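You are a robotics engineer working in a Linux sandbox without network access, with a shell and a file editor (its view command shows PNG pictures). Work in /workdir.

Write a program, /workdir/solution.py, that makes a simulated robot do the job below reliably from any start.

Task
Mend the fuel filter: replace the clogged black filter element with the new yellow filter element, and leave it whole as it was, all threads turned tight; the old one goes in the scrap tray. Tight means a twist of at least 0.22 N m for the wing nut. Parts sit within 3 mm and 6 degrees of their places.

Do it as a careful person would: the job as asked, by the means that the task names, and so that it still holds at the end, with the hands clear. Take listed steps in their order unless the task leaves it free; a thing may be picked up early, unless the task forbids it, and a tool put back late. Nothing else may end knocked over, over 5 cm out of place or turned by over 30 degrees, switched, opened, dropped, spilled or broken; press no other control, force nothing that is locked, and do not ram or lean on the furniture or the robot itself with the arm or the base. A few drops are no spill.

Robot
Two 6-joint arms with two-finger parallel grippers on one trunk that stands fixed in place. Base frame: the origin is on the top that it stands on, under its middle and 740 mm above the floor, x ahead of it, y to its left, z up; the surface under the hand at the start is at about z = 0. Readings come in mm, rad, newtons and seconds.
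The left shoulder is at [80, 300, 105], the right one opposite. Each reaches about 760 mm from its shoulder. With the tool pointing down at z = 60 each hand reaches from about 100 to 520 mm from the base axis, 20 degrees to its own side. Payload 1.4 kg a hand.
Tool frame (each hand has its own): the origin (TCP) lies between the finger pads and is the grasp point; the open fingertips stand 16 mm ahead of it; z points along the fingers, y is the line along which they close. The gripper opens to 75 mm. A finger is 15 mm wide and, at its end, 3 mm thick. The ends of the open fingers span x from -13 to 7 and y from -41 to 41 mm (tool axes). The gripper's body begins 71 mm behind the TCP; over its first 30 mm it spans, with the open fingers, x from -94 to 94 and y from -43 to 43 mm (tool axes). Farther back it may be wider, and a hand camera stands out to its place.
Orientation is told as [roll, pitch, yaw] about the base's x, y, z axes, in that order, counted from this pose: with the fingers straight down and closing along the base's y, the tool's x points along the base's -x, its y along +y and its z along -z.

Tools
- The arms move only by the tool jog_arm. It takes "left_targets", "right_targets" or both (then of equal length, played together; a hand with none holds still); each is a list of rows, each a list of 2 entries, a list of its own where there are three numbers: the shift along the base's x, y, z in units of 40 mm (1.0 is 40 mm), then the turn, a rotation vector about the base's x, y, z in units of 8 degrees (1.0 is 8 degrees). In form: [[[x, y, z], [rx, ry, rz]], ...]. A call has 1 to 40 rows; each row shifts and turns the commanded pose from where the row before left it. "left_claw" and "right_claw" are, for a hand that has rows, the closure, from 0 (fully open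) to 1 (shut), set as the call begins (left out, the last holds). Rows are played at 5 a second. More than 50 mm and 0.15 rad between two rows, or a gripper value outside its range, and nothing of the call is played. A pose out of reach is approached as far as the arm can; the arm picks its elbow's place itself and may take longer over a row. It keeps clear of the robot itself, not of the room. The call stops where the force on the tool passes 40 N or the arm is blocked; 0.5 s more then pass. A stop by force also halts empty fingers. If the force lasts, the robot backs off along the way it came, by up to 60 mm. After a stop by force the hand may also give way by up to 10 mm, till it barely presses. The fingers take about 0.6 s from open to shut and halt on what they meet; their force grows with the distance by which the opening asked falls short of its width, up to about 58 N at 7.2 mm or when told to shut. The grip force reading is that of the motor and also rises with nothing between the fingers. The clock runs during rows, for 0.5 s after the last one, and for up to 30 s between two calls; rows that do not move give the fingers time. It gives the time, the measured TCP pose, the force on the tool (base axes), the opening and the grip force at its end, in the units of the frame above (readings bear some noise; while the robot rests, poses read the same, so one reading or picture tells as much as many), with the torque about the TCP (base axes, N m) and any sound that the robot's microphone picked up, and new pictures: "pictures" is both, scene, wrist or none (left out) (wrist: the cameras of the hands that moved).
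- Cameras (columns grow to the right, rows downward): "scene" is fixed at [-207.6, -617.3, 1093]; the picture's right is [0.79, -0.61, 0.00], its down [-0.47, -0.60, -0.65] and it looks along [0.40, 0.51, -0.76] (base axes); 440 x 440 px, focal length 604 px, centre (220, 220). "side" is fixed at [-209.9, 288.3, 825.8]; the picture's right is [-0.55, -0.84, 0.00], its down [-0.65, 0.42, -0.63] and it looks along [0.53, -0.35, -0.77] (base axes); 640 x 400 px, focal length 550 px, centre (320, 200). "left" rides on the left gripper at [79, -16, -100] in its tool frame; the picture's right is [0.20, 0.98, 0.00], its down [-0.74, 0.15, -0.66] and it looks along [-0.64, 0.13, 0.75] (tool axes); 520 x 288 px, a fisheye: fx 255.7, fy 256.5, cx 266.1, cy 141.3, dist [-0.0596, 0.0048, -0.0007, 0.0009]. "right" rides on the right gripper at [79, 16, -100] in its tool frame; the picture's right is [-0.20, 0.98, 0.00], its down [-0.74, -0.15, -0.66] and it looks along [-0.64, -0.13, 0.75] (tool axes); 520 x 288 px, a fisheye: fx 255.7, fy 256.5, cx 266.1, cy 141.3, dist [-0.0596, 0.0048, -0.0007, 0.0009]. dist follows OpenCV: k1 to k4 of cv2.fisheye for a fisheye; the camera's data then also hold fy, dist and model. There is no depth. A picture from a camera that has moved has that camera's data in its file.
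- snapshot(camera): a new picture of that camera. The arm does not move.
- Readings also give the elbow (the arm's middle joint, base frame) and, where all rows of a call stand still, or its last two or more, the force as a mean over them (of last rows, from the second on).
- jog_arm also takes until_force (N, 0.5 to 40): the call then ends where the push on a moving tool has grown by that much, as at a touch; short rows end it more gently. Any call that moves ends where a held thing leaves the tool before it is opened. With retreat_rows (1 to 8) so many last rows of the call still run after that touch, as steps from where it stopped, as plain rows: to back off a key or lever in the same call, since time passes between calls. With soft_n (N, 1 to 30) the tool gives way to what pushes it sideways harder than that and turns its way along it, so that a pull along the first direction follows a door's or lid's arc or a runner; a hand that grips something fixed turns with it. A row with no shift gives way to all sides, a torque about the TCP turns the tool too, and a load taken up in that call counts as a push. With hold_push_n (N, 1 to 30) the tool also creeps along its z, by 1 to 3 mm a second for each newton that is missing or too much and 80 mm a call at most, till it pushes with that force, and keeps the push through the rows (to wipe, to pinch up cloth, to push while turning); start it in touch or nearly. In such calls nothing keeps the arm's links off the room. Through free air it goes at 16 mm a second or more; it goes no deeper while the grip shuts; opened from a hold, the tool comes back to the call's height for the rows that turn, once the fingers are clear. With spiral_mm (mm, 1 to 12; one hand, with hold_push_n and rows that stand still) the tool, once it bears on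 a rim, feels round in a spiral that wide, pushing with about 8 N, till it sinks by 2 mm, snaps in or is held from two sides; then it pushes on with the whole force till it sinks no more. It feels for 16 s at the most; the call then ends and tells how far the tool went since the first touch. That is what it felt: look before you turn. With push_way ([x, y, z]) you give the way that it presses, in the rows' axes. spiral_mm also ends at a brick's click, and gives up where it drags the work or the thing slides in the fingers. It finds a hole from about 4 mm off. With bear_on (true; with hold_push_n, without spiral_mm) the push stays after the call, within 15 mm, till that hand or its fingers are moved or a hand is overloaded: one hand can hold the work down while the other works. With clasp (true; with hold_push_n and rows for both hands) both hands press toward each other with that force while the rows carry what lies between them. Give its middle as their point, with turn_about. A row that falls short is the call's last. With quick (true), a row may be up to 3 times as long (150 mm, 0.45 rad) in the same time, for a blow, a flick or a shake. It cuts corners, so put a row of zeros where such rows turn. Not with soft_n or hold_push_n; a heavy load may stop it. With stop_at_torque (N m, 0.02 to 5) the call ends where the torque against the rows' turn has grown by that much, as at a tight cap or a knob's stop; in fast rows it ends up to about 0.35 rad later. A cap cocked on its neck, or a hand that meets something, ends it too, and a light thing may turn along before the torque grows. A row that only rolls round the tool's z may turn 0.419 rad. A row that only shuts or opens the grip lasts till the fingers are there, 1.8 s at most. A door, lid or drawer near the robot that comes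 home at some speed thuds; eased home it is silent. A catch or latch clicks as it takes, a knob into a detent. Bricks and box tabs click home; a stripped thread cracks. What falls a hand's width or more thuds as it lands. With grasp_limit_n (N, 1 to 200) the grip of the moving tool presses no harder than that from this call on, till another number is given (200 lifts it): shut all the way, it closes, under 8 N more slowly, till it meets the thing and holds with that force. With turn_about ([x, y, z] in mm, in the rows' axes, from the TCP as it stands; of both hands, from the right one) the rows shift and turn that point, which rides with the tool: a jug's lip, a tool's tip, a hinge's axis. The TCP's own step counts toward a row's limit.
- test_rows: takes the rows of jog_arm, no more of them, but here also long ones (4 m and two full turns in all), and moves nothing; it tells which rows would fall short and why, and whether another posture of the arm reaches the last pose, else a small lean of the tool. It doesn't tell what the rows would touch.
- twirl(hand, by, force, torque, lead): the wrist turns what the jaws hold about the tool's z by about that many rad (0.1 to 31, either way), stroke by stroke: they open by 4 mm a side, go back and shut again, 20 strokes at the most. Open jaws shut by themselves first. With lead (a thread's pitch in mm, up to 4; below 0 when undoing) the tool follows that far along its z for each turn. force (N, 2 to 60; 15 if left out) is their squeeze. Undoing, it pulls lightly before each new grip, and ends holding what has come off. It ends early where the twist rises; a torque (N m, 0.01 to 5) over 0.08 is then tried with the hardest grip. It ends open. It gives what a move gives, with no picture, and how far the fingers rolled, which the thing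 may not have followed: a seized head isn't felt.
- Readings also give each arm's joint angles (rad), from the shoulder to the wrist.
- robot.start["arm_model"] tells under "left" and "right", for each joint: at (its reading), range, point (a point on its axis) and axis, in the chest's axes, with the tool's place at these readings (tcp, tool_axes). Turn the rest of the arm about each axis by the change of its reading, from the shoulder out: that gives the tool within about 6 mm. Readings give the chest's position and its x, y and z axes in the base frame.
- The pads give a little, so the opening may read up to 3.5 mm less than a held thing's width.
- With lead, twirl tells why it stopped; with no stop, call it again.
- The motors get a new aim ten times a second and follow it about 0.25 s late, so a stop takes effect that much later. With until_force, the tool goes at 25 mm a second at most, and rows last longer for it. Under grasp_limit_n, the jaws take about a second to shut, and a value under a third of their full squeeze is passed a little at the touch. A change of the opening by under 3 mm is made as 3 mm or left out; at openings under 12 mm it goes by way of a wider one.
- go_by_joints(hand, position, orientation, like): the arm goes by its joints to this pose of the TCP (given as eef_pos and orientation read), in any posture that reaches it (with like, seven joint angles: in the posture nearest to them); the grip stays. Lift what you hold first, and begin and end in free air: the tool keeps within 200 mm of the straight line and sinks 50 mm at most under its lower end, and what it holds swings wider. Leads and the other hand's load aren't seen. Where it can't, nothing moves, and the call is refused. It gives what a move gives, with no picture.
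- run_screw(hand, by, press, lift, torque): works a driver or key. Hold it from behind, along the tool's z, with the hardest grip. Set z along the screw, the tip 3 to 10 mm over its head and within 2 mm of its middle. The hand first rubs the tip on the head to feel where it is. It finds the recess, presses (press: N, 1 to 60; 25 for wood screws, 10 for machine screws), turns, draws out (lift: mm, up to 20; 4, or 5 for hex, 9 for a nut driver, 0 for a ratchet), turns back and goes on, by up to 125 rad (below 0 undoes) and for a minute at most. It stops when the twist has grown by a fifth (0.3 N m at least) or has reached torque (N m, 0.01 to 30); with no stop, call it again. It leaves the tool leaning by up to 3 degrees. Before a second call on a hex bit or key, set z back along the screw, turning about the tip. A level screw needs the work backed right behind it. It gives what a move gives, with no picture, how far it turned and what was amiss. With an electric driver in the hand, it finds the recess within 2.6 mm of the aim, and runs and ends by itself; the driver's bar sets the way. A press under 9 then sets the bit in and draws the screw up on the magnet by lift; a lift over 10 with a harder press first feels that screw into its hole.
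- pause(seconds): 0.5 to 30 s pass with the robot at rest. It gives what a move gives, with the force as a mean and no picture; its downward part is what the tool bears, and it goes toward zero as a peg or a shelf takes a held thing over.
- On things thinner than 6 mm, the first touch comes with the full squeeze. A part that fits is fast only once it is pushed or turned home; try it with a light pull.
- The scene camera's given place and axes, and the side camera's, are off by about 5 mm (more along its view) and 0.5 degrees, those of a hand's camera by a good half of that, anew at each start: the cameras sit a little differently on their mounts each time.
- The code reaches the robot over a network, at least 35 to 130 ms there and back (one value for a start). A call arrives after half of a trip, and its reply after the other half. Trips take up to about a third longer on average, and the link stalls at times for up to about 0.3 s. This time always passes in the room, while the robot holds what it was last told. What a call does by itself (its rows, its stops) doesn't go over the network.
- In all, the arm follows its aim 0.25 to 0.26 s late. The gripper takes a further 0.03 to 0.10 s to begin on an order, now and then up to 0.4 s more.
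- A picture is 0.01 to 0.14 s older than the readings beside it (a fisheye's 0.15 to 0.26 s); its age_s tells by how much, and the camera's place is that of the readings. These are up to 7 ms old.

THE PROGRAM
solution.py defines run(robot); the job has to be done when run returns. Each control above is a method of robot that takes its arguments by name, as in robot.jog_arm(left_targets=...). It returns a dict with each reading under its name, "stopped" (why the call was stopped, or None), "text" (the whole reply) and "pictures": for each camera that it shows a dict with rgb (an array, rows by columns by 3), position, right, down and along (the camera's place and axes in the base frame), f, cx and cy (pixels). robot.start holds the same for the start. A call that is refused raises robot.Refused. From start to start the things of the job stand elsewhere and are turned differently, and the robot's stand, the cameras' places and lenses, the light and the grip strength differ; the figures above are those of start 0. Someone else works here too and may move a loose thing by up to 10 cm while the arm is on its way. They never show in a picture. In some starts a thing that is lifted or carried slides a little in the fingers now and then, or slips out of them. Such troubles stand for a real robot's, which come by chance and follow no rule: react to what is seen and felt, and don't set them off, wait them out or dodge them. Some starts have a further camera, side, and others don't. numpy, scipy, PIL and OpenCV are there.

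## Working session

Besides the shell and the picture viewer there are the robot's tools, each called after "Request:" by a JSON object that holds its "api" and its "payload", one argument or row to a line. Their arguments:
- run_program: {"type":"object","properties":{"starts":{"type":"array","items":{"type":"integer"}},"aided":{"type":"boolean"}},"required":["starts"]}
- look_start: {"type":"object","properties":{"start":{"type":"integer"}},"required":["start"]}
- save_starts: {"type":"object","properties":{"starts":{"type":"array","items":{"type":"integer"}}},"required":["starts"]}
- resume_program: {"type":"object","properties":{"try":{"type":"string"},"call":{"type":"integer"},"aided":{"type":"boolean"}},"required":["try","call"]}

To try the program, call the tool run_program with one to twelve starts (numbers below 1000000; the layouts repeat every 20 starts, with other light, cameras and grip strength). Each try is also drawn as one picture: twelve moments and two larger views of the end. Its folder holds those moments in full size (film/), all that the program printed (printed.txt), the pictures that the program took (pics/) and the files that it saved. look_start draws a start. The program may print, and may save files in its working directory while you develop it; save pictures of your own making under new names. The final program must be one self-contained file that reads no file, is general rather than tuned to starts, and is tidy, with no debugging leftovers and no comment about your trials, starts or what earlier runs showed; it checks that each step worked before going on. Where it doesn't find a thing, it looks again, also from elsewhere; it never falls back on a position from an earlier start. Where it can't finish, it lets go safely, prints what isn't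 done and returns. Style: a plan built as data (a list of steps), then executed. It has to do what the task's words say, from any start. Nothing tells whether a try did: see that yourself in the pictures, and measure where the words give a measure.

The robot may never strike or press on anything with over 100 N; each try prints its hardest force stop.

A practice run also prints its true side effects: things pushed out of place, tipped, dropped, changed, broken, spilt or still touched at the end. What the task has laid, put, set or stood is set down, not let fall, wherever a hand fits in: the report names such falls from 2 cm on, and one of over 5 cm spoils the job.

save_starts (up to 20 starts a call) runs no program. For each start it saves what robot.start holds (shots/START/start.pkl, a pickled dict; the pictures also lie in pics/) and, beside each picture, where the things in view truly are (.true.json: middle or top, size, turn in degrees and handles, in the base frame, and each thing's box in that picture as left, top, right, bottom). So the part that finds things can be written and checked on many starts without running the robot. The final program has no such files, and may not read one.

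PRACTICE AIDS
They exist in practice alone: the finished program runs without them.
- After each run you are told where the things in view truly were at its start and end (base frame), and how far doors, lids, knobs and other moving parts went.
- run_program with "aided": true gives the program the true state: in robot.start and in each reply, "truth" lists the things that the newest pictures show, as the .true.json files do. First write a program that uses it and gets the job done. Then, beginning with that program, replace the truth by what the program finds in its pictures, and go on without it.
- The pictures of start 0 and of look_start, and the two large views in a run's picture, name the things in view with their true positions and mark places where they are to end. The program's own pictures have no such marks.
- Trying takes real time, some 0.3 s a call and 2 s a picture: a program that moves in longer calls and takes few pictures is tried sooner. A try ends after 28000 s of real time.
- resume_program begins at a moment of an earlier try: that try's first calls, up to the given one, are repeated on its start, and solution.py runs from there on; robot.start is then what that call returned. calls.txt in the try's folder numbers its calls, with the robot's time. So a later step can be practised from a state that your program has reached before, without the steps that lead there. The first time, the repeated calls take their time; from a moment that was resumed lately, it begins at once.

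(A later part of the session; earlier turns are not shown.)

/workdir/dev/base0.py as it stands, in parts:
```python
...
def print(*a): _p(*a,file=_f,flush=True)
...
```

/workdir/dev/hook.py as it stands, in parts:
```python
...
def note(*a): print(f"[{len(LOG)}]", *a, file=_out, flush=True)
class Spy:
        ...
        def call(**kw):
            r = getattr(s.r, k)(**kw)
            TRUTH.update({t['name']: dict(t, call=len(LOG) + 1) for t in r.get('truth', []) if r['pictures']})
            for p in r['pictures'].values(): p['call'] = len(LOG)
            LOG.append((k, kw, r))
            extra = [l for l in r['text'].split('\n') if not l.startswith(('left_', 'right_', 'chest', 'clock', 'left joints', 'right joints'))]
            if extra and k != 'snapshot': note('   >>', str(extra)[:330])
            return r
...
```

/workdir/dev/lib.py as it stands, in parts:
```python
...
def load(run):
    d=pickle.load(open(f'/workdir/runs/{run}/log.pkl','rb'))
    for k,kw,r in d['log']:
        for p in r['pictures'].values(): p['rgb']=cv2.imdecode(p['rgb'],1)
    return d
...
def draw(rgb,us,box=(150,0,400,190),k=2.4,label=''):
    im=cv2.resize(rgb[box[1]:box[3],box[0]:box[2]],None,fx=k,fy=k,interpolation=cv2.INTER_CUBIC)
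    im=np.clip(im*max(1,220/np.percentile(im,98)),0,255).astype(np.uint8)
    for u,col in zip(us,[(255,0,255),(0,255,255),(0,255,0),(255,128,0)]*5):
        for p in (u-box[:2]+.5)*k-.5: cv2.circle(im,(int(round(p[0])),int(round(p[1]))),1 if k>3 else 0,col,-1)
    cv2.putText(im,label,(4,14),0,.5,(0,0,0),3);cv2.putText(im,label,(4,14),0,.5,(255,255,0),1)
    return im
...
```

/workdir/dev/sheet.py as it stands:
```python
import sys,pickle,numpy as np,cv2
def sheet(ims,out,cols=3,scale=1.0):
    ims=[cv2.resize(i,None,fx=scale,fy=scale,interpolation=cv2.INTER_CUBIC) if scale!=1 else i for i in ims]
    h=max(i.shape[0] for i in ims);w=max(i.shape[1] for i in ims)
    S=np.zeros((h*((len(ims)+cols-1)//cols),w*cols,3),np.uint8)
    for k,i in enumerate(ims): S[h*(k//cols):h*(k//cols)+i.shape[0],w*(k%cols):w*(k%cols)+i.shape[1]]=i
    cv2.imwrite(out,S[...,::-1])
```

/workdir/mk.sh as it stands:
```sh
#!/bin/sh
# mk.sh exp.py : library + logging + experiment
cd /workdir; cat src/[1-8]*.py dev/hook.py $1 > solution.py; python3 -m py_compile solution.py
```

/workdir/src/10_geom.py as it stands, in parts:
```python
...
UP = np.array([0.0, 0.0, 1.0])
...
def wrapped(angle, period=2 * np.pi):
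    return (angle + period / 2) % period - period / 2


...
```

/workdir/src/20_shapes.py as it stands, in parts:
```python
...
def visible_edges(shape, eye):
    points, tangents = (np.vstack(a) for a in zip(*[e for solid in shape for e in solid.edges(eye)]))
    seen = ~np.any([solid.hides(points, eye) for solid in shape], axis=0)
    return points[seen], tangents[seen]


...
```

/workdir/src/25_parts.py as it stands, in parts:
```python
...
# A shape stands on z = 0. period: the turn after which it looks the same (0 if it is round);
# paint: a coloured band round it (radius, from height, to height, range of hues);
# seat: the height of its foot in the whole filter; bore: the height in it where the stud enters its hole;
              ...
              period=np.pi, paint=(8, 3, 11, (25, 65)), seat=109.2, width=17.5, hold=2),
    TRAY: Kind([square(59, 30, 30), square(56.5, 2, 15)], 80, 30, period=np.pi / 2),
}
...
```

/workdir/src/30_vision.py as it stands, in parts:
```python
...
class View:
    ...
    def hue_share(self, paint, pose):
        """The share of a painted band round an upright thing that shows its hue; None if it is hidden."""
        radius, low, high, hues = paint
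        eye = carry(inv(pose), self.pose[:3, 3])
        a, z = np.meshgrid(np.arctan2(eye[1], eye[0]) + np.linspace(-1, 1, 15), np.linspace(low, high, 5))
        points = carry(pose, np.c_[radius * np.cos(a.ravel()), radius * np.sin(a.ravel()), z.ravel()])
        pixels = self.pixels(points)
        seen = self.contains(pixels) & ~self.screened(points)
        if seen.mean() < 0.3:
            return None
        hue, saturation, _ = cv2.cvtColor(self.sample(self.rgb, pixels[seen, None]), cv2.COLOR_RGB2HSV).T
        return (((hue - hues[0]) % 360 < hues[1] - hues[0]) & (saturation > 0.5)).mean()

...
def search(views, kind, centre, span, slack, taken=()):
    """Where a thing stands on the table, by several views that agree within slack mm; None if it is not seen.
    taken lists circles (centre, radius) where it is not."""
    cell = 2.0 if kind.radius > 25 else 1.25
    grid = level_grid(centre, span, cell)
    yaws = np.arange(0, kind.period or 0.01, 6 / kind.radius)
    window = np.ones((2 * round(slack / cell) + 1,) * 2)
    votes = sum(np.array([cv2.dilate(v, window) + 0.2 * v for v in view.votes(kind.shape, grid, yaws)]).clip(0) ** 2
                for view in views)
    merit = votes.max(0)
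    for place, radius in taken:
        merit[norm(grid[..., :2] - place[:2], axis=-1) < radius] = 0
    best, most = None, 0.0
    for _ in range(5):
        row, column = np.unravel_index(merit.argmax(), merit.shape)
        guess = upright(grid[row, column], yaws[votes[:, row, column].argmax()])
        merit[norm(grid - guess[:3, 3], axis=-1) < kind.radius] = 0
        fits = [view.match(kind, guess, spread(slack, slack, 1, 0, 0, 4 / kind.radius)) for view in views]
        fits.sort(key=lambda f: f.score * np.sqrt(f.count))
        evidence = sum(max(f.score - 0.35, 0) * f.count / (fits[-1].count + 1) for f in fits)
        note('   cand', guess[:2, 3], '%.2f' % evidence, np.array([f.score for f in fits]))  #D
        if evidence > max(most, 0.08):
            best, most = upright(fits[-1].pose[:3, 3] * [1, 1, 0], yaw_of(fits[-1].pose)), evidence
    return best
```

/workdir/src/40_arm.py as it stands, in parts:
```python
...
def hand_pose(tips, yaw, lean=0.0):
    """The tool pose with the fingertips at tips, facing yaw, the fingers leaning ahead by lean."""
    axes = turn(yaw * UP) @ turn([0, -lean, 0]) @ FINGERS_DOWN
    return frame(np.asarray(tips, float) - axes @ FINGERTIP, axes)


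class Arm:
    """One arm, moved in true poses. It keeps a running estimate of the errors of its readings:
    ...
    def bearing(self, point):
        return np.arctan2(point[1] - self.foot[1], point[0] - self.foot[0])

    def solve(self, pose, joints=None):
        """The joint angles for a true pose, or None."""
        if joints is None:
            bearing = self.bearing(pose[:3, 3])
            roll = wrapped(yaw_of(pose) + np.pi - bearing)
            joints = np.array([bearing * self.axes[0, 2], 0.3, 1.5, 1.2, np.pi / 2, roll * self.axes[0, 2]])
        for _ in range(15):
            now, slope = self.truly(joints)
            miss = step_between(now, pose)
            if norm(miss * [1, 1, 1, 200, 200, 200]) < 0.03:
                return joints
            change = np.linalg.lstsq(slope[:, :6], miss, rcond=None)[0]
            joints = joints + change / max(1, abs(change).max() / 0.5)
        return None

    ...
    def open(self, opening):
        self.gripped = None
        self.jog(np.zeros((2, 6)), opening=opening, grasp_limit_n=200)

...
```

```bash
        """Bring the open fingers over a part, to take it to goal. Returns the hand's yaw and lean."""
        bench, kind = self.bench, KINDS[name]
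        for _ in range(4):
            foot = bench.at[name][:3, 3]
            hold = self.choose_hold(name, [self.site_of(name), (goal, lambda arm: TWISTS)], self.ready)
            if hold is None:
                raise Trouble(f"no hand gets at the {name}")
            arm, lean, twists = hold
            note('  hold', arm.side, lean, twists)  #D
            self.use(arm)
            yaw = arm.bearing(foot) + twists[0]
            if name in bench.stack:
                self.travel(bench.stud + (STUD_TOP + 12) * UP, yaw, lean, self.gape(name))
                self.look()
                return yaw, lean
            self.travel(foot + (kind.height + 18) * UP, yaw, lean, self.gape(name))
            if not self.sight(name, 5):
                self.find_again(name)
            elif norm(bench.at[name][:3, 3] - foot) < 10:
                return yaw, lean
        raise Trouble(f"the {name} is not where it was seen")

    def take(self, name, goal):
        """Take a part from the stud or the table, in such a way that it can be put at goal."""
        bench, kind = self.bench, KINDS[name]
        if self.held != name:
            yaw, lean = self.reach_for(name, goal)
            arm, pose = self.arm, self.grip_pose(name, bench.at[name][:3, 3], yaw, lean)
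            arm.move(raised(pose, arm.goal[2, 3] - pose[2, 3]), pose, pace=8)
            arm.settle(pose)
            if name not in bench.stack:
                self.sight(name, 1.5, 0.5)
            self.close_on(name, SQUEEZE)
            self.take_over(name)
        on_stud = norm(((self.arm.pose @ self.grasp)[:3, 3] - bench.stud)[:2]) < 10
        clear = STUD_TOP + 8 if on_stud else 12
        self.arm.lift(max(clear - self.held_height, 0))
        if self.held_height < clear - 5:
            raise Trouble(f"the {name} does not come up")

    def bear_down(self, height):
        """Lower the held part till it bears on what is at about that height."""
        self.arm.lift(height + 3 - self.held_height)
        self.arm.lift(height - 2 - self.held_height, pace=2)
        for _ in range(6):
            before = self.held_height
            self.arm.lift(-2, rest=2)
            note('   down %.2f %.2f' % (before, self.held_height), self.arm.reading('mean force'), (self.arm.read - self.arm.aim)[:3, 3])  #D
            if before - self.held_height < 0.6:
                return

    def let_go(self):
        """Ease off, open the fingers and draw them up from the part."""
        arm, name = self.arm, self.held
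        arm.lift(0.7 * (arm.read - arm.aim)[2, 3])
        pose = arm.pose @ self.grasp
        self.bench.at[name], self.held = upright(pose[:3, 3], yaw_of(pose)), None
        arm.open(self.gape(name))
        arm.lift(KINDS[name].height - KINDS[name].hold + 12, pace=10)

    def set_down(self, spot, twist):
        """Stand the held part on the table or in the tray, and see that it stands."""
        name = self.held
        self.carry_to(spot + 12 * UP, twist)
        self.look()
        self.straighten()
        self.bear_down(spot[2])
        self.let_go()
        if not self.sight(name, 2, 0.5):
            raise Trouble(f"the {name} does not stand where it was put")

    def straighten(self):
        """Lean the hand so that the held part is upright, turning about its foot."""
        _, yaw, lean = self.arm.stance
        goal = self.arm.goal
        if abs(lean - self.held_lean) > 0.015:
            step = np.r_[0, 0, 0, turn(yaw * UP) @ [0, lean - self.held_lean, 0]]
            self.arm.move(motion(step, (goal @ self.grasp)[:3, 3]) @ goal, start=goal)

    def centre_on_stud(self):
        """Bring the hole of the held part over the stud, by sight."""
        arm, bore = self.arm, KINDS[self.held].bore * UP
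        arm.nudge()
        for _ in range(4):
            hole = carry(self.look().pose @ inv(arm.mount) @ self.grasp, bore)
            miss = (self.bench.stud - hole) * [1, 1, 0]
            note('  miss', miss)  #D
            if norm(miss) < 0.4:
                return
            arm.nudge(miss)

    def thread_on(self):
        """Get the held part over the tip of the stud."""
        arm, entry = self.arm, STUD_TOP - KINDS[self.held].bore
        for _ in range(3):
            arm.lift(entry + 4 - self.held_height)
            self.centre_on_stud()
            arm.lift(entry - 5 - self.held_height, pace=1.5)
            arm.nudge(size=1.5)
            note('  enter %.2f' % (self.held_height - entry), arm.reading('contact_force'), (arm.read - arm.aim)[:3, 3])  #D
            if self.held_height > entry - 3:
                arm.jog(np.zeros((2, 6)), hold_push_n=6, spiral_mm=5, push_way=[0, 0, -1])
                note('  spiral %.2f' % (self.held_height - entry))  #D
            if self.held_height < entry - 3:
                return
        raise Trouble(f"the {self.held} does not go onto the stud")

    # ---- the nut

    def choose_nut_arm(self):
        """Take the arm that can turn the nut with the least lean, and return that lean."""
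        for lean in LEANS:
            for arm in self.ready:
                foot = self.bench.stud + KINDS[NUT].seat * UP
                if all(self.free_twist(arm, NUT, foot, lean, [t]) is not None for t in np.linspace(-1.8, 1.8, 7)):
                    self.use(arm)
                    self.travel(self.bench.stud + (STUD_TOP + 26) * UP, arm.bearing(foot), lean + 0.1, 58)
                    return lean
        raise Trouble("no hand can turn the wing nut")

    def see_nut(self):
        """Find how high the nut is on the stud, and how it is turned."""
        bench = self.bench
        if not self.sight(NUT, 0.3):
            raise Trouble("the wing nut is not to be seen on the stud")
        bench.at[NUT][:2, 3] = bench.stud[:2]
        return bench.at[NUT][2, 3]

    def stroke(self, way, lean, force, press=0.0, swing=0.14, **options):
        """Take the nut by its hub and turn it by up to half a turn; way 1 undoes it. The fingers stay shut.
        Returns whether the stroke ran to its end."""
        arm, nut = self.arm, self.bench.at[NUT]
        foot = nut[:3, 3]
        bearing = arm.bearing(foot)
        first = bearing + wrapped(yaw_of(nut) - bearing + 0.23 * way, np.pi) - 0.23 * way
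        last = bearing + way * np.pi / 2
        tips, yaw, leaning = arm.stance
        arm.move(*[hand_pose(tips, y, leaning) for y in np.linspace(yaw, first, 10)[1:]],
                 swing=0.4, quick=True, rest=0)
        arm.move(self.grip_pose(NUT, foot, first, lean), pace=8)
        self.close_on(NUT, force)
        before = arm.pose
        turns = np.linspace(0, last - first, 2 + int(abs(last - first) / 0.13))[1:]
        whole = arm.move(*[self.grip_pose(NUT, foot + (PITCH * t / (2 * np.pi) - press) * UP, first + t, lean)
                           for t in turns], swing=swing, **options)
        turned = wrapped(yaw_of(arm.pose) - yaw_of(before) - turns[-1] / 2) + turns[-1] / 2
        note('  stroke %.0f of %.0f' % (turned / DEG, turns[-1] / DEG), arm.reading('wrist_torque'), dg(step_between(arm.aim, arm.read)), arm.opening)  #D
        self.bench.at[NUT] = upright(foot + PITCH * turned / (2 * np.pi) * UP, yaw_of(nut) + turned)
        return whole

    def comes_off(self):
        """Pull lightly at the gripped nut."""
        before = self.arm.pose[2, 3]
        self.arm.lift(6, pace=2, rest=2)
        note('  pull %.2f' % (self.arm.pose[2, 3] - before))  #D
        if self.arm.pose[2, 3] - before > 3:
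            self.bench.at[NUT] = raised(self.bench.at[NUT], self.arm.pose[2, 3] - before)
            return True
        self.arm.lift(-6)
        return False

    # ---- the steps

    def find_filter(self):
        for arm in self.arms:
            tips, yaw, lean = self.resting_stance(arm)
            arm.move(hand_pose(tips, yaw, lean))
        places = {name: search([view], KINDS[FILTER], (300, 0), 380, 4) for name, view in self.fixed_views().items()}
        places = {name: pose for name, pose in places.items() if pose is not None}
        if not places:
            raise Trouble("the filter is nowhere to be seen")
        first = next(iter(places.values()))
        places = {name: pose for name, pose in places.items() if norm(pose[:3, 3] - first[:3, 3]) < 60}
        centre = np.mean([pose[:3, 3] for pose in places.values()], axis=0)
        self.bench.place_filter(upright(centre, np.angle(sum(np.exp(2j * yaw_of(p)) for p in places.values())) / 2))
        for name, pose in places.items():
            self.cameras[name] += centre - pose[:3, 3]
        note('  filter', centre, yaw_of(self.bench.base) / DEG, tr('filter lid'), self.cameras)  #D

    def learn_arms(self):
        """Each arm that reaches the filter views it from several sides, and so learns its own errors."""
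        stud = self.bench.stud
        for arm in sorted(self.arms, key=lambda a: -norm(a.foot - stud)):
            bearing = arm.bearing(stud)
            if arm in self.ready or not arm.reaches(hand_pose(stud + 160 * UP, bearing, 0.55)):
                continue
            self.use(arm)
            over = upright(stud, bearing)
            self.travel(carry(over, (-100, 0, 155)), bearing, 0.05)
            prior = spread(3, 3, 3, *[0.3 * DEG] * 3)
            for opening in (75, 25, 55):
                arm.open(opening)
                prior = arm.find_fingers(arm.look(), prior)
            views = []
            for ahead, height, twist in ((-100, 155, 0), (-55, 150, 0), (0, 165, 0), (0, 144, 1.4), (0, 144, -1.4),
                                         (0, 144, 0)):
                tips = carry(over, (ahead, 0, height))
                lean = arm.least_lean(tips, bearing + twist, 0.05)
                if lean is not None and (ahead or any(view.anchored for view in views)):
                    self.travel(tips, bearing + twist, lean)
                    views.append(self.look())
            views = [view for view in views if view.anchored]
            if len(views) < 3:
                raise Trouble(f"the {arm.side} hand's camera does not find the filter")
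            self.ready.insert(0, arm)
            self.views += views

    def find(self, name):
        if not self.locate(name, self.views + list(self.fixed_views().values()), self.bench.stud, 340):
            self.find_again(name)

    def unscrew(self):
        if NUT not in self.bench.stack:
            return
        lean = self.choose_nut_arm()
        for count in range(40):
            height = self.see_nut()
            self.stroke(1, lean, HARDEST if count < 2 else SQUEEZE)
            if height > KINDS[NUT].seat + 5.5 and self.comes_off():
                self.take_over(NUT)
                return
            self.arm.open(58)
        raise Trouble("the wing nut does not come off")

    def lay_aside(self, name):
        bench = self.bench
        if name in bench.at and name not in bench.stack:
            return self.find_again(name)
        for spot in bench.free_spots(name, self.views):
            site = (spot, lambda arm: [0.0])
            if self.held:
                hold = self.choose_hold(name, [site], [self.arm], [self.held_lean])
            else:
                hold = self.choose_hold(name, [site, self.site_of(name)], self.ready, LEANS[:7])
            if hold:
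                note('  spot', spot)  #D
                self.take(name, spot)
                return self.set_down(spot, self.free_twist(self.arm, name, spot, self.held_lean) or 0.0)
        raise Trouble(f"there is no room for the {name}")

    def scrap(self, name):
        bench = self.bench
        self.take(name, bench.at[TRAY][:3, 3] + TRAY_FLOOR * UP)
        for _ in range(4):
            tray = bench.at[TRAY][:3, 3] * [1, 1, 0]
            self.carry_to(tray + 60 * UP)
            if self.sight(TRAY, 4):
                spot = bench.at[TRAY][:3, 3] * [1, 1, 0] + TRAY_FLOOR * UP
                return self.set_down(spot, self.free_twist(self.arm, name, spot, self.held_lean) or 0.0)
            self.find_again(TRAY)
        raise Trouble("the scrap tray is not where it was seen")

    def put_on(self, name):
        bench, kind = self.bench, KINDS[name]
        self.take(name, bench.stud + kind.seat * UP)
        self.carry_to(bench.stud + (STUD_TOP + 8) * UP)
        self.look()
        self.straighten()
        self.thread_on()
        self.bear_down(STUD_TOP - 5 if name == NUT else kind.seat)
        if name != NUT and self.held_height > kind.seat + 3:
            raise Trouble(f"the {name} does not go down to its seat")
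        self.let_go()
        bench.stack.append(name)
        if not self.sight(name, 1):
            raise Trouble(f"the {name} is not to be seen on its seat")

    def tighten(self):
        lean = self.choose_nut_arm()
        for count in range(24):
            height = self.see_nut()
            if height > KINDS[NUT].seat + 1.6:
                self.stroke(-1, lean, SQUEEZE, press=2.0 * (height > 115))
                self.arm.open(58)
            else:
                whole = self.stroke(-1, lean, HARDEST, swing=0.05, stop_at_torque=TIGHT)
                self.arm.open(58)
                if not whole:
                    self.see_nut()
                    return
        raise Trouble("the wing nut does not get tight")
E
cat > src/70_plan.py <<'E'


# -------------------------------------------------------------------------------------------- plan

Step = namedtuple("Step", "words action arguments", defaults=[()])
PLAN = [
    Step("find the filter", Job.find_filter),
    Step("take the hands' bearings from the filter", Job.learn_arms),
    Step("find the scrap tray", Job.find, [TRAY]),
    Step("find the new element", Job.find, [NEW]),
    Step("unscrew the wing nut", Job.unscrew),
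    *[Step(f"lay the {name} aside", Job.lay_aside, [name]) for name in (NUT, WASHER, LID, SPRING)],
    Step("put the old element in the scrap tray", Job.scrap, [OLD]),
    *[Step(f"put the {name} on the stud", Job.put_on, [name]) for name in (NEW, SPRING, LID, WASHER, NUT)],
    Step("turn the wing nut tight", Job.tighten),
    Step("take the hands away", Job.rest),
]


def run(robot):
    job = Job(robot)
    for number, step in enumerate(PLAN):
        note('STEP', step.words)  #D
        step.action(job, *step.arguments)
E
python3 - <<'E'
s=open('/workdir/dev/hook.py').read()
s=s.replace("def _save(robot):",'''_NAMES = {OLD: 'clogged black filter element', NEW: 'yellow filter element', SPRING: 'element spring', LID: 'filter lid', WASHER: 'nylon sealing washer', NUT: 'wing nut', TRAY: 'scrap'}
_F0 = []
def off(job, name, pose):
    """estimate minus truth, in the true frame"""
    t = TRUTH.get(_NAMES[name])
    if not t or not _F0: return ''
    F = upright([*_F0[0]['centre'][:2], 0], yaw_of(job.bench.base) + wrapped(_F0[0]['yaw'] * DEG - yaw_of(job.bench.base), np.pi))
    c = carry(F @ inv(job.bench.base) @ pose, (KINDS[name].height / 2 if name != TRAY else 4) * UP)
    return 'err %s tilt %.0f/%s%s' % ((c - (t.get('centre') or t['top'])).round(1), tilt_of(pose) / DEG, t.get('tilt'), '' if t.get('call') == len(LOG) else ' (old)')
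def _save(robot):''')
s=s.replace("TRUTH.update({t['name']: t for t in r.get('truth', [])})","TRUTH.update({t['name']: dict(t, call=len(LOG) + 1) for t in r.get('truth', []) if r['pictures']})")
s=s.replace("    def __getattr__(s, k):","        if 'filter lid' in TRUTH and not _F0: _F0.append(TRUTH['filter lid'])\n    def __getattr__(s, k):")
s=s.replace("def run(robot):\n    t0","main = run\ndef run(robot):\n    t0")
s=s.replace("if k.shape is shape), 'base' if len(shape) > 8 else 'other')","if k.shape is shape), 'base' if len(shape) > 8 else 'other')")
open('/workdir/dev/hook.py','w').write(s)
s=open('/workdir/dev/lib.py').read()
s+="def note(*a): print(*a)\n"
open('/workdir/dev/lib.py','w').write(s)
s=open('/workdir/src/30_vision.py').read()
s=s.replace("        self.screens = list(screens)\n","        self.screens = list(screens)\n        self.anchored = False\n")
open('/workdir/src/30_vision.py','w').write(s)
E
./mk.sh && wc solution.py
```

```text
 1348  7968 64848 solution.py
```

Request:
{"api": "run_program", "payload": {
  "starts": [0],
  "aided": true
}}

```text
start 0: the program ran to its end; ended at 94 s after 43 calls; force stops 0; side effects: none; picture: runs/007_start0/film.png
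truly, at the start (base frame, mm): yellow filter element middle [287.0, 200.0, 25.0], turned -48.0 degrees; filter lid middle [248.0, 41.0, 73.0], turned -87.0 degrees; nylon sealing washer middle [248.0, 41.0, 105.0], turned -87.0 degrees; wing nut middle [248.0, 41.0, 120.0], turned -87.0 degrees; scrap top [290.0, -111.0, 4.0], turned -75.0 degrees; delivery valve middle [340.0, -279.0, 23.0], turned -87.0 degrees; copper washer middle [342.0, -330.0, 21.0], turned -87.0 degrees; pump barrel middle [337.0, -223.0, 36.0], turned -87.0 degrees; valve spring middle [344.0, -380.0, 22.0], turned -87.0 degrees; delivery valve middle [295.0, -281.0, 23.0], turned -87.0 degrees; copper washer middle [297.0, -333.0, 21.0], turned -87.0 degrees; pump barrel middle [292.0, -225.0, 36.0], turned -87.0 degrees; valve spring middle [300.0, -382.0, 22.0], turned -87.0 degrees; parts board middle [273.0, -304.0, 22.0], turned -87.0 degrees; delivery valve middle [250.0, -283.0, 23.0], turned -87.0 degrees; copper washer middle [252.0, -335.0, 21.0], turned -87.0 degrees
truly, at the end (base frame, mm): yellow filter element middle [287.0, 200.0, 25.0], turned -48.0 degrees; filter lid middle [248.0, 41.0, 73.0], turned -87.0 degrees; nylon sealing washer middle [248.0, 41.0, 105.0], turned -87.0 degrees; wing nut middle [248.0, 41.0, 120.0], turned -87.0 degrees; scrap top [290.0, -111.0, 4.0], turned -75.0 degrees; copper washer middle [252.0, -335.0, 21.0], turned -87.0 degrees; copper washer middle [297.0, -333.0, 21.0], turned -87.0 degrees; valve spring middle [255.0, -385.0, 22.0], turned -87.0 degrees; valve spring middle [300.0, -382.0, 22.0], turned -87.0 degrees; copper washer middle [207.0, -337.0, 21.0], turned -87.0 degrees; delivery valve middle [250.0, -283.0, 23.0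], turned -87.0 degrees; delivery valve middle [295.0, -281.0, 23.0], turned -87.0 degrees; copper washer middle [342.0, -330.0, 21.0], turned -87.0 degrees; valve spring middle [210.0, -387.0, 22.0], turned -87.0 degrees; parts board middle [273.0, -304.0, 22.0], turned -87.0 degrees; valve spring middle [344.0, -380.0, 22.0], turned -87.0 degrees
Traceback (most recent call last):
  File "solution.py", line 1346, in run
    try: main(Spy(robot))
         ~~~~^^^^^^^^^^^^
  File "solution.py", line 1295, in run
    step.action(job, *step.arguments)
    ~~~~~~~~~~~^^^^^^^^^^^^^^^^^^^^^^
  File "solution.py", line 1205, in unscrew
    lean = self.choose_nut_arm()
  File "solution.py", line 1109, in choose_nut_arm
    raise Trouble("no hand can turn the wing nut")
<run_path>.Trouble: no hand can turn the wing nut
```

```bash
cd /workdir && cut -c1-200 runs/007_start0/out.txt; python3 - <<'E'
exec(open('/workdir/dev/lib.py').read())
class R: pass
r=R();r.start=pickle.load(open(f'shots/0/start.pkl','rb'));a=Arm(r,'left');print(a.limits)
c=np.array([248,41,0.])
for t in (-1.8,-1.57,0,1.57,1.8):
    print(t,a.solve(hand_pose(c+112*UP,a.bearing(c)+t,.05)),a.solve(hand_pose(c+132*UP,a.bearing(c)+t,.05)))
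E
```

```text
[0] STEP find the filter
[4]    cand [256.  46.] 0.18 [0.53]
[4]    cand [500. -38.] 0.00 [0.]
[4]    cand [ 128. -266.] 0.00 [0.]
[4]    cand [8. 8.] 0.00 [0.]
[4]    cand [588.  -4.] 0.00 [0.]
[4]    cand [242.  38.] 0.19 [0.54]
[4]    cand [ 284. -106.] 0.00 [0.]
[4]    cand [464. -94.] 0.00 [0.]
[4]    cand [-2. -6.] 0.00 [0.]
[4]    cand [546. 218.] 0.00 [0.]
[4]   filter [249.8   41.35   0.  ] -87.4438676494012 ([248.0, 41.0, 73.0], -87.0, 0) {'scene': array([-6.73, -5.  ,  0.  ]), 'side': array([6.73, 5.  , 0.  ])}
[4] STEP take the hands' bearings from the filter
[13]    self [  2.58 -10.1   -5.79  -2.82   1.63  -3.7 ] 0.41 472
[15]    self [-0.91 -0.38  0.34 -0.03 -0.09 -0.27] 0.44 548
[17]    self [-2.78  0.61  0.57  0.1   0.09  0.1 ] 0.47 247
[19]    self [-1.69  0.15  0.82 -0.07 -0.02  0.03] 0.48 354
[29]    self [ 1.32  7.35 -7.29  1.86  2.41  0.33] 0.49 444
[31]    self [-0.54  1.19  2.37 -0.14  0.1   0.08] 0.46 546
[33]    self [-0.98  0.39  0.02  0.15  0.18 -0.05] 0.51 318
[35]    self [-0.66  0.24  0.53  0.17  0.09  0.04] 0.61 366
[37]    self [-1.23  0.01  1.13  0.25 -0.33 -0.04] 0.51 385
[39]    self [-0.    1.01 -0.34  0.25  0.08  0.08] 0.56 309
[39] STEP find the scrap tray
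[41]    cand [ 291.8  -108.65] 1.52 [0.17 0.93 0.69 0.44 0.56 0.57 0.51 0.56 0.68 0.64 0.58 0.66]
[41]    cand [511.8  -78.65] 0.13 [0.05 0.36 0.31 0.43 0.42 0.48 0.32 0.32 0.33 0.34 0.34 0.37]
[41]    cand [391.8  -90.65] 0.00 [0.18 0.21 0.19 0.19 0.21 0.23 0.24 0.24 0.29 0.25 0.29 0.3 ]
[41]    cand [ 235.8  -288.65] 1.17 [0.   0.   0.   0.   0.   0.35 0.47 0.56 0.44 0.38 0.38 0.73]
[41]    cand [491.8   35.35] 0.38 [0.06 0.17 0.18 0.17 0.26 0.33 0.27 0.4  0.33 0.33 0.58 0.53]
[41]   locate scrap tray err [-2.   2.1  0. ] tilt 0/None
[41] STEP find the new element
[43]    cand [289.8  201.35] 2.01 [0.   0.   0.   0.82 0.61 0.69 0.68 0.64 0.68 0.61 0.65 0.72]
[43]    cand [409.8  261.35] 0.00 [0. 0. 0. 0. 0. 0. 0. 0. 0. 0. 0. 0.]
[43]    cand [479.8  -70.65] 0.00 [0.   0.   0.   0.   0.   0.   0.   0.   0.   0.   0.   0.32]
[43]    cand [519.8   47.35] 0.00 [0.   0.   0.   0.   0.   0.   0.   0.   0.   0.   0.   0.29]
[43]    cand [417.8  205.35] 0.00 [0. 0. 0. 0. 0. 0. 0. 0. 0. 0. 0. 0.]
[43]   locate new element err [-0.6  2.8  0. ] tilt 0/0
[43] STEP unscrew the wing nut
[43] Traceback (most recent call last):
  File "solution.py", line 1346, in run
    try: main(Spy(robot))
         ~~~~^^^^^^^^^^^^
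  File "solution.py", line 1295, in run
    step.action(job, *step.arguments)
    ~~~~~~~~~~~^^^^^^^^^^^^^^^^^^^^^^
  File "solution.py", line 1205, in unscrew
    lean = self.choose_nut_arm()
  File "solution.py", line 1109, in choose_nut_arm
    raise Trouble("no hand can turn the wing nut")
<run_path>.Trouble: no hand can turn the wing nut

[43] cpu 28.474610881
[[-2.58  3.02]
 [-1.54  2.06]
 [ 0.03  3.05]
 [-1.54  1.54]
 [ 0.03  3.11]
 [-2.06  2.06]]
-1.8 [1.05 0.15 1.62 1.35 1.52 4.59] [1.05 0.16 1.54 1.43 1.52 4.59]
-1.57 [1.05 0.18 1.59 1.35 1.52 4.82] [1.05 0.19 1.5  1.43 1.52 4.82]
0 [ 0.94  0.3   1.44  1.33  1.57 -0.  ] [ 0.94  0.31  1.35  1.41  1.57 -0.  ]
1.57 [ 0.83  0.18  1.59  1.35  1.62 -4.82] [ 0.83  0.19  1.5   1.43  1.62 -4.82]
1.8 [ 0.83  0.15  1.62  1.35  1.62 -4.59] [ 0.83  0.16  1.54  1.43  1.62 -4.59]
```

```bash
cd /workdir && python3 - <<'E'
s=open('src/40_arm.py').read()
s=s.replace("roll * self.axes[0, 2]])","roll * self.axes[5, 2]])").replace("                return joints\n","                return wrapped(joints)\n")
open('src/40_arm.py','w').write(s)
s=open('src/30_vision.py').read()
s=s.replace("""        return (((hue - hues[0]) % 360""","""        if hues is None:
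            return (saturation < 0.42).mean()
        return (((hue - hues[0]) % 360""")
s=s.replace("""        evidence = sum(max(f.score - 0.35, 0) * f.count / (fits[-1].count + 1) for f in fits)
""","""        evidence = sum(max(f.score - 0.35, 0) * min(f.count / whole, 1) ** 2 for f in fits)
""").replace("""    best, most = None, 0.0
""","""    whole = len(visible_edges(kind.shape, np.array([400.0, 300.0, 500.0]))[0])
    best, most = None, 0.0
""")
s=s.replace("note('   cand'","evidence and note('   cand'")
open('src/30_vision.py','w').write(s)
s=open('src/25_parts.py').read()
s=s.replace("80, 30, period=np.pi / 2)","80, 30, period=np.pi / 2, paint=(25, 20, 30, None))").replace("range of hues)","range of hues or None for grey)")
open('src/25_parts.py','w').write(s)
E
./mk.sh
```

```text
(no output)
```

Request:
{"api": "run_program", "payload": {
  "starts": [0],
  "aided": true
}}

```text
start 0: the program ran to its end; ended at 524 s after 242 calls; force stops 0; side effects: ff spring is still touched; picture: runs/008_start0/film.png
truly, at the start (base frame, mm): yellow filter element middle [287.0, 200.0, 25.0], turned -48.0 degrees; filter lid middle [248.0, 41.0, 73.0], turned -87.0 degrees; nylon sealing washer middle [248.0, 41.0, 105.0], turned -87.0 degrees; wing nut middle [248.0, 41.0, 120.0], turned -87.0 degrees; scrap top [290.0, -111.0, 4.0], turned -75.0 degrees; delivery valve middle [340.0, -279.0, 23.0], turned -87.0 degrees; copper washer middle [342.0, -330.0, 21.0], turned -87.0 degrees; pump barrel middle [337.0, -223.0, 36.0], turned -87.0 degrees; valve spring middle [344.0, -380.0, 22.0], turned -87.0 degrees; delivery valve middle [295.0, -281.0, 23.0], turned -87.0 degrees; copper washer middle [297.0, -333.0, 21.0],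 turned -87.0 degrees; pump barrel middle [292.0, -225.0, 36.0], turned -87.0 degrees; valve spring middle [300.0, -382.0, 22.0], turned -87.0 degrees; parts board middle [273.0, -304.0, 22.0], turned -87.0 degrees; delivery valve middle [250.0, -283.0, 23.0], turned -87.0 degrees; copper washer middle [252.0, -335.0, 21.0], turned -87.0 degrees
truly, at the end (base frame, mm): yellow filter element middle [248.0, 41.0, 43.0], turned -79.0 degrees; element spring middle [242.0, 278.0, 16.0], turned -38.0 degrees; filter lid middle [129.0, 32.0, 29.0], turned -109.0 degrees; nylon sealing washer middle [197.0, 170.0, 4.0], turned -77.0 degrees; wing nut middle [128.0, 126.0, 10.0], turned -68.0 degrees; clogged black filter element middle [289.0, -113.0, 29.0], turned -95.0 degrees; scrap top [290.0, -111.0, 4.0], turned -75.0 degrees; copper washer middle [252.0, -335.0, 21.0], turned -87.0 degrees; valve spring middle [255.0, -385.0, 22.0], turned -87.0 degrees; copper washer middle [297.0, -333.0, 21.0], turned -87.0 degrees; valve spring middle [300.0, -382.0, 22.0], turned -87.0 degrees; copper washer middle [207.0, -337.0, 21.0], turned -87.0 degrees; valve spring middle [210.0, -387.0, 22.0], turned -87.0 degrees; delivery valve middle [250.0, -283.0, 23.0], turned -87.0 degrees; copper washer middle [342.0, -330.0, 21.0], turned -87.0 degrees; delivery valve middle [295.0, -281.0, 23.0], turned -87.0 degrees
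Traceback (most recent call last):
  File "solution.py", line 1349, in run
    try: main(Spy(robot))
         ~~~~^^^^^^^^^^^^
  File "solution.py", line 1298, in run
    step.action(job, *step.arguments)
    ~~~~~~~~~~~^^^^^^^^^^^^^^^^^^^^^^
  File "solution.py", line 1248, in put_on
    self.take(name, bench.stud + kind.seat * UP)
    ~~~~~~~~~^^^^^^^^^^^^^^^^^^^^^^^^^^^^^^^^^^^
  File "solution.py", line 1032, in take
    raise Trouble(f"the {name} does not come up")
<run_path>.Trouble: the spring does not come up
```

```bash
cd /workdir && awk '/unscrew/{p=1}p' runs/008_start0/out.txt | grep -v '^ ' | grep -v ' self ' | sed 's/  */ /g' | cut -c1-230
```

```text
[43] STEP unscrew the wing nut
[45] sight wing nut [-0.03 -0.13 0.41 0.04 0.06 8. ] 0.50 150 z 109.61 yaw -89 err [-0. -0.1 0.1] tilt 0/0
[48] grip wing nut 16.7 58.4
[49] stroke 125 of 125 [0.33, 0.1, -0.07] [-0.6 -0.91 1.71 -0.11 0. -0.7 ] 16.7
[51] sight wing nut [-0.01 -0.09 -0.46 0.02 -0.13 1.24] 0.45 154 z 109.59 yaw 37 err [-0. -0.1 0.1] tilt 0/0
[54] grip wing nut 16.7 58.2
[55] stroke 178 of 179 [-0.01, 0.15, -0.06] [-1. -0.97 -0.12 0.02 0.42 -0.85] 16.7
[57] sight wing nut [ 0. -0.04 0.14 0.1 -0.02 -1.2 ] 0.43 151 z 110.35 yaw -146 err [-0. -0.1 -0.2] tilt 0/0
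[60] grip wing nut 16.9 28.3
[61] stroke 182 of 182 [-0.1, -0.06, -0.09] [-0.42 -0.02 -0.83 0.3 0. -0.58] 16.9
[63] sight wing nut [ 0.13 -0.05 -0.02 0.04 -0. -3.08] 0.40 149 z 110.96 yaw 32 err [ 0.1 -0.1 0.5] tilt 0/0
[66] grip wing nut 16.9 28.1
[67] stroke 183 of 184 [-0.11, -0.11, -0.05] [ 0.1 0.14 -1.47 0.39 -0.06 -0.77] 16.9
[69] sight wing nut [-0.02 0.08 0. 0.06 -0.06 -1.97] 0.41 152 z 111.60 yaw -147 err [-0. 0.1 0.1] tilt 0/0
[72] grip wing nut 16.9 27.8
[73] stroke 182 of 183 [-0.01, 0.05, -0.06] [-0.46 -0.23 -1.31 0.41 0.1 -0.89] 16.9
[75] sight wing nut [ 0.02 -0. 0.09 0.05 -0.08 -1.93] 0.41 151 z 112.31 yaw 33 err [ 0. -0. -0.2] tilt 0/0
[78] grip wing nut 16.9 28.7
[79] stroke 182 of 183 [-0.02, -0.11, -0.03] [-0.52 -0.42 -2.04 0.49 0.16 -0.72] 16.9
[81] sight wing nut [-0. 0.03 0.06 0.05 -0.04 -1.13] 0.44 152 z 113.00 yaw -146 err [-0. 0. 0.5] tilt 0/0
[84] grip wing nut 16.9 27.7
[85] stroke 181 of 182 [-0.16, 0.01, -0.06] [-0.94 -0.25 -2.77 0.54 -0.09 -0.51] 16.9
[87] sight wing nut [-0.02 0.08 -0.22 0.03 -0.01 -2.32] 0.42 152 z 113.41 yaw 33 err [-0. 0.1 -0.1] tilt 0/0
[90] grip wing nut 16.9 27.5
[91] stroke 182 of 183 [-0.1, -0.05, -0.03] [-0.33 0.07 -1.08 0.21 -0.41 -0.65] 16.9
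[93] sight wing nut [ 0. 0.04 -0.17 0. -0.06 -2.21] 0.44 152 z 113.87 yaw -147 err [-0. 0. 0.4] tilt 0/0
[96] grip wing nut 16.9 27.3
[97] stroke 182 of 183 [-0.16, -0.09, -0.05] [ 0.07 0.01 -1.56 0.67 -0.08 -1.03] 16.9
[99] sight wing nut [ 0.04 -0.08 0.01 0.06 -0.05 -2.88] 0.40 151 z 114.52 yaw 32 err [ 0. -0.1 0. ] tilt 0/0
[102] grip wing nut 16.9 27.9
[103] stroke 183 of 184 [-0.1, 0.01, -0.12] [-1.1 -0.17 -2.22 0.61 -0.27 -0.93] 16.9
[105] sight wing nut [ 0.19 -0.07 0.4 0.03 0.02 -1.76] 0.42 153 z 115.55 yaw -146 err [ 0.2 -0.1 0. ] tilt 0/0
[108] grip wing nut 16.9 27.5
[109] stroke 182 of 183 [-0.15, -0.06, -0.05] [ 0.24 0.32 -2.16 0.49 -0.51 -0.76] 16.9
[110] pull 0.31
[113] sight wing nut [-0.04 0.06 -0.13 0.03 -0.01 -0.46] 0.41 153 z 116.05 yaw 35 err [-0. 0.1 0.6] tilt 0/0
[116] grip wing nut 16.9 27.4
[117] stroke 181 of 181 [0.09, 0.09, -0.06] [ 0.27 0.54 -1.77 0.68 -0.86 -0.76] 16.9
[118] pull 0.20
[121] sight wing nut [ 0.04 0.01 0.11 -0.01 -0.04 -1.2 ] 0.36 153 z 116.79 yaw -145 err [0. 0. 0.3] tilt 0/0
[124] grip wing nut 16.9 27.6
[125] stroke 181 of 182 [-0.03, 0.09, -0.04] [ 0.62 0.43 -2.1 0.89 -0.86 -0.58] 16.9
[126] pull 7.04
[126] STEP lay the wing nut aside
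[126] spot [129.8 125.34 0. ]
[129] grasp [-1.03 0.07 -0.24 -0.05 0.03 -0.67] 0.30 [-0.71 -0.12 -0.53 0.06 -4.95 0.05] 0.34 err [-3. -1.7 2.9] tilt 0/1
[132] down 4.33 4.23 [0.22, 0.44, 10.19] [-2.61 -0.86 10.5 ]
[136] sight wing nut [-0.89 1.03 -0.29 0.05 0.02 0.6 ] 0.35 155 z 4.26 yaw -69 err [-4.3 -0.9 4.8] tilt 0/0
[136] STEP lay the washer aside
[136] spot [201.8 173.34 0. ]
[136] hold left 0.1 [0, 0]
[142] grip washer 21.1 26.9
[145] grasp [-0.24 0.14 -0.08 0.01 0.4 -0.22] 0.30 [ 0.2 0.22 -1.33 0.08 3.45 -2.03] 0.45 err [0.1 0.6 0.8] tilt 4/0
[149] down 1.75 1.55 [-0.04, 0.37, 8.59] [-1.62 -1.48 7.9 ]
[153] sight washer [ 0. 0.26 -0.16 0.02 0.02 -0. ] 0.45 82 z 1.48 yaw -78 err [0.1 1.2 1.6] tilt 0/0
[153] STEP lay the lid aside
[153] spot [129.8 29.34 0. ]
[153] hold left 0.2 [0, 0]
[159] grip lid 23.6 28.7
[162] grasp [-0.4 -0.22 -0.36 0.18 -0.1 -0.52] 0.58 [-0.37 -0.24 -0.42 0.25 -0.1 -0.64] 0.58 err [-3.4 -2.1 1.6] tilt 0/1
[165] down 0.57 0.46 [0.81, -0.18, 2.84] [-1.88 1.61 4.77]
[169] sight lid [ 1.18 0.55 -0.63 0.12 0.02 -0.02] 0.53 309 z -0.07 yaw -110 err [-0.8 0.5 -0.6] tilt 0/0
[169] STEP lay the spring aside
[169] spot [249.8 281.34 0. ]
[169] hold left 0.05 [0, 0]
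[175] grip spring 16.1 27.1
[178] grasp [-0.19 -0.56 -0.1 0.03 0.09 1.58] 0.45 [ 1.24 0.13 -3.96 0.12 4.59 -2.98] 0.52 err [ 2.8 3.6 -1. ] tilt 5/0
[182] down -0.48 -0.59 [0.74, 0.85, 5.34] [-1.2 -0.39 3.91]
[186] sight spring [ 0.15 -0.28 0.06 -0.01 0.09 0. ] 0.67 87 z -0.42 yaw -42 err [ 3. 2.9 -0.4] tilt 0/0
[186] STEP put the old element in the scrap tray
[186] hold left 0.2 [0, 0]
[192] grip old element 53.0 28.1
[195] grasp [ 0.17 -0.01 -0.33 0.21 -0.22 0.66] 0.55 [ 0.26 -0.02 -0.43 0.33 -0.25 0.74] 0.55 err [-0. -0.4 -2.2] tilt 1/0
[195] sight scrap tray [ 2.92 -3.56 -2.52 0.05 0.16 -0.2 ] 0.57 89 z -2.52 yaw 14 err [ 1. -1.4 -2.5] tilt 0/None
[197] grasp [ 0.21 -0.13 -0.13 -0.02 -0.19 0.17] 0.42 [ 0.67 -0.11 -0.44 -0.12 -0.51 0.16] 0.42 err [ 1.2 0.7 -2.1] tilt 0/0
[200] down 2.78 1.58 [0.98, -1.77, 1.4] [-2.02 -0.11 1.44]
[201] down 1.58 1.48 [1.22, -2.3, 2.16] [-1.81 0.04 3.34]
[205] sight old element [-0.23 0.11 -0.15 0.07 -0. -0. ] 0.58 160 z 1.43 yaw -94 err [ 0.3 0.4 -2.6] tilt 0/0
[205] STEP put the new element on the stud
[205] hold left 0.15000000000000002 [0, 0]
[207] sight new element [ 1.97 -0.47 0.65 -0.02 0.13 0.01] 0.59 160 z 0.65 yaw 0 err [1.4 2.4 0.6] tilt 0/0
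[211] sight new element [-0.48 -0.21 0.56 0.25 -0.12 0.01] 0.57 159 z 1.21 yaw 0 err [0.8 2.1 1.2] tilt 0/0
[212] grip new element 52.8 27.9
[215] grasp [-0.14 -0.21 -0.1 -0.03 0.19 0.39] 0.47 [ 0.8 0.03 -0.81 0.64 -0.23 0.83] 0.50 err [-0.1 -1.2 0.1] tilt 0/0
[218] grasp [-0.02 0.01 0.02 -0. 0.08 -0.03] 0.47 [-1.5 -0.05 0.53 0.31 -3.28 4.08] 0.57 err [-1.1 -0.5 -0.4] tilt 3/0
[218] miss [ 0.33 1.09 -0. ]
[220] grasp [-0.02 0.01 0.04 0.01 -0. 0.17] 0.56 [-0.04 0.01 0.06 0.02 0.01 0.15] 0.57 err [-0.5 0.3 0.3] tilt 3/0
[220] miss [ 0.33 0.69 -0. ]
[222] grasp [-0.01 -0.03 -0.01 -0.02 0.02 -0.18] 0.57 [ 0.01 -0. -0.03 -0. 0.01 0. ] 0.56 err [-0.2 0.7 -0.4] tilt 3/0
[222] miss [ 0.3 0.44 -0. ]
[224] grasp [-0.02 -0.03 0.04 -0.02 0. -0.2 ] 0.57 [-0.03 -0.02 0.05 -0.03 0. -0.04] 0.57 err [ 0.9 0.7 -0.1] tilt 3/0
[224] miss [ 0.43 -0.64 -0. ]
[227] enter -5.78 [0.0, -0.5, -1.4] [-1.88 -1.85 -1.74]
[230] down 18.20 17.99 [2.03, -1.8, 4.84] [-1.93 -1.5 4.48]
[234] sight new element [ 0.47 -0.46 -0.23 0.06 0.11 -0.01] 0.53 101 z 17.86 yaw -27 err [ 0.3 -0.4 -0.1] tilt 0/0
[234] STEP put the spring on the stud
[234] hold left 0.05 [0, 0]
[236] sight spring [-0.21 0.15 -0.13 -0.05 0.11 -0. ] 0.69 87 z -0.55 yaw -42 err [ 2.8 3. -0.6] tilt 0/0
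[240] sight spring [ 1.02 -0.22 0.1 -0. 0.1 -0. ] 0.63 87 z -0.45 yaw -42 err [ 3.8 2.8 -0.4] tilt 0/0
[241] grip spring 16.3 27.4
[242] Traceback (most recent call last):
<run_path>.Trouble: the spring does not come up

[242] cpu 38.211671173999996
```

```bash
cd /workdir && cat > dev/ov.py <<'E'
# ov.py run name k box call...   (calls as in out.txt); draws the last two fits of that name
exec(open('/workdir/dev/lib.py').read())
d=load(sys.argv[1]);k=float(sys.argv[2]);box=eval(sys.argv[3]);ims=[]
for c in sys.argv[4:]:
    c=int(c)-1;fs=[f for f in d['fits'] if f['call']==c and f['name']!='base']
    if len(fs)>2: fs=[max(fs,key=lambda f:f['score'])]
    p=list(d['log'][c][2]['pictures'].values())[0]
    rgb=(255*(p['rgb']/255.)**.6).astype(np.uint8)
    ims.append(draw(rgb,[f['px'] for f in fs],box=box,k=k,label=f'{c+1} '+' '.join('%.2f'%f['score'] for f in fs)))
w=ims[0].shape[1];sheet(ims,'/tmp/a.png',min(len(ims),max(1,1700//w)),1)
E
python3 dev/ov.py 008_start0 4 "(200,30,330,190)" 129 145 178 136 215 218
```

```text
(no output)
```

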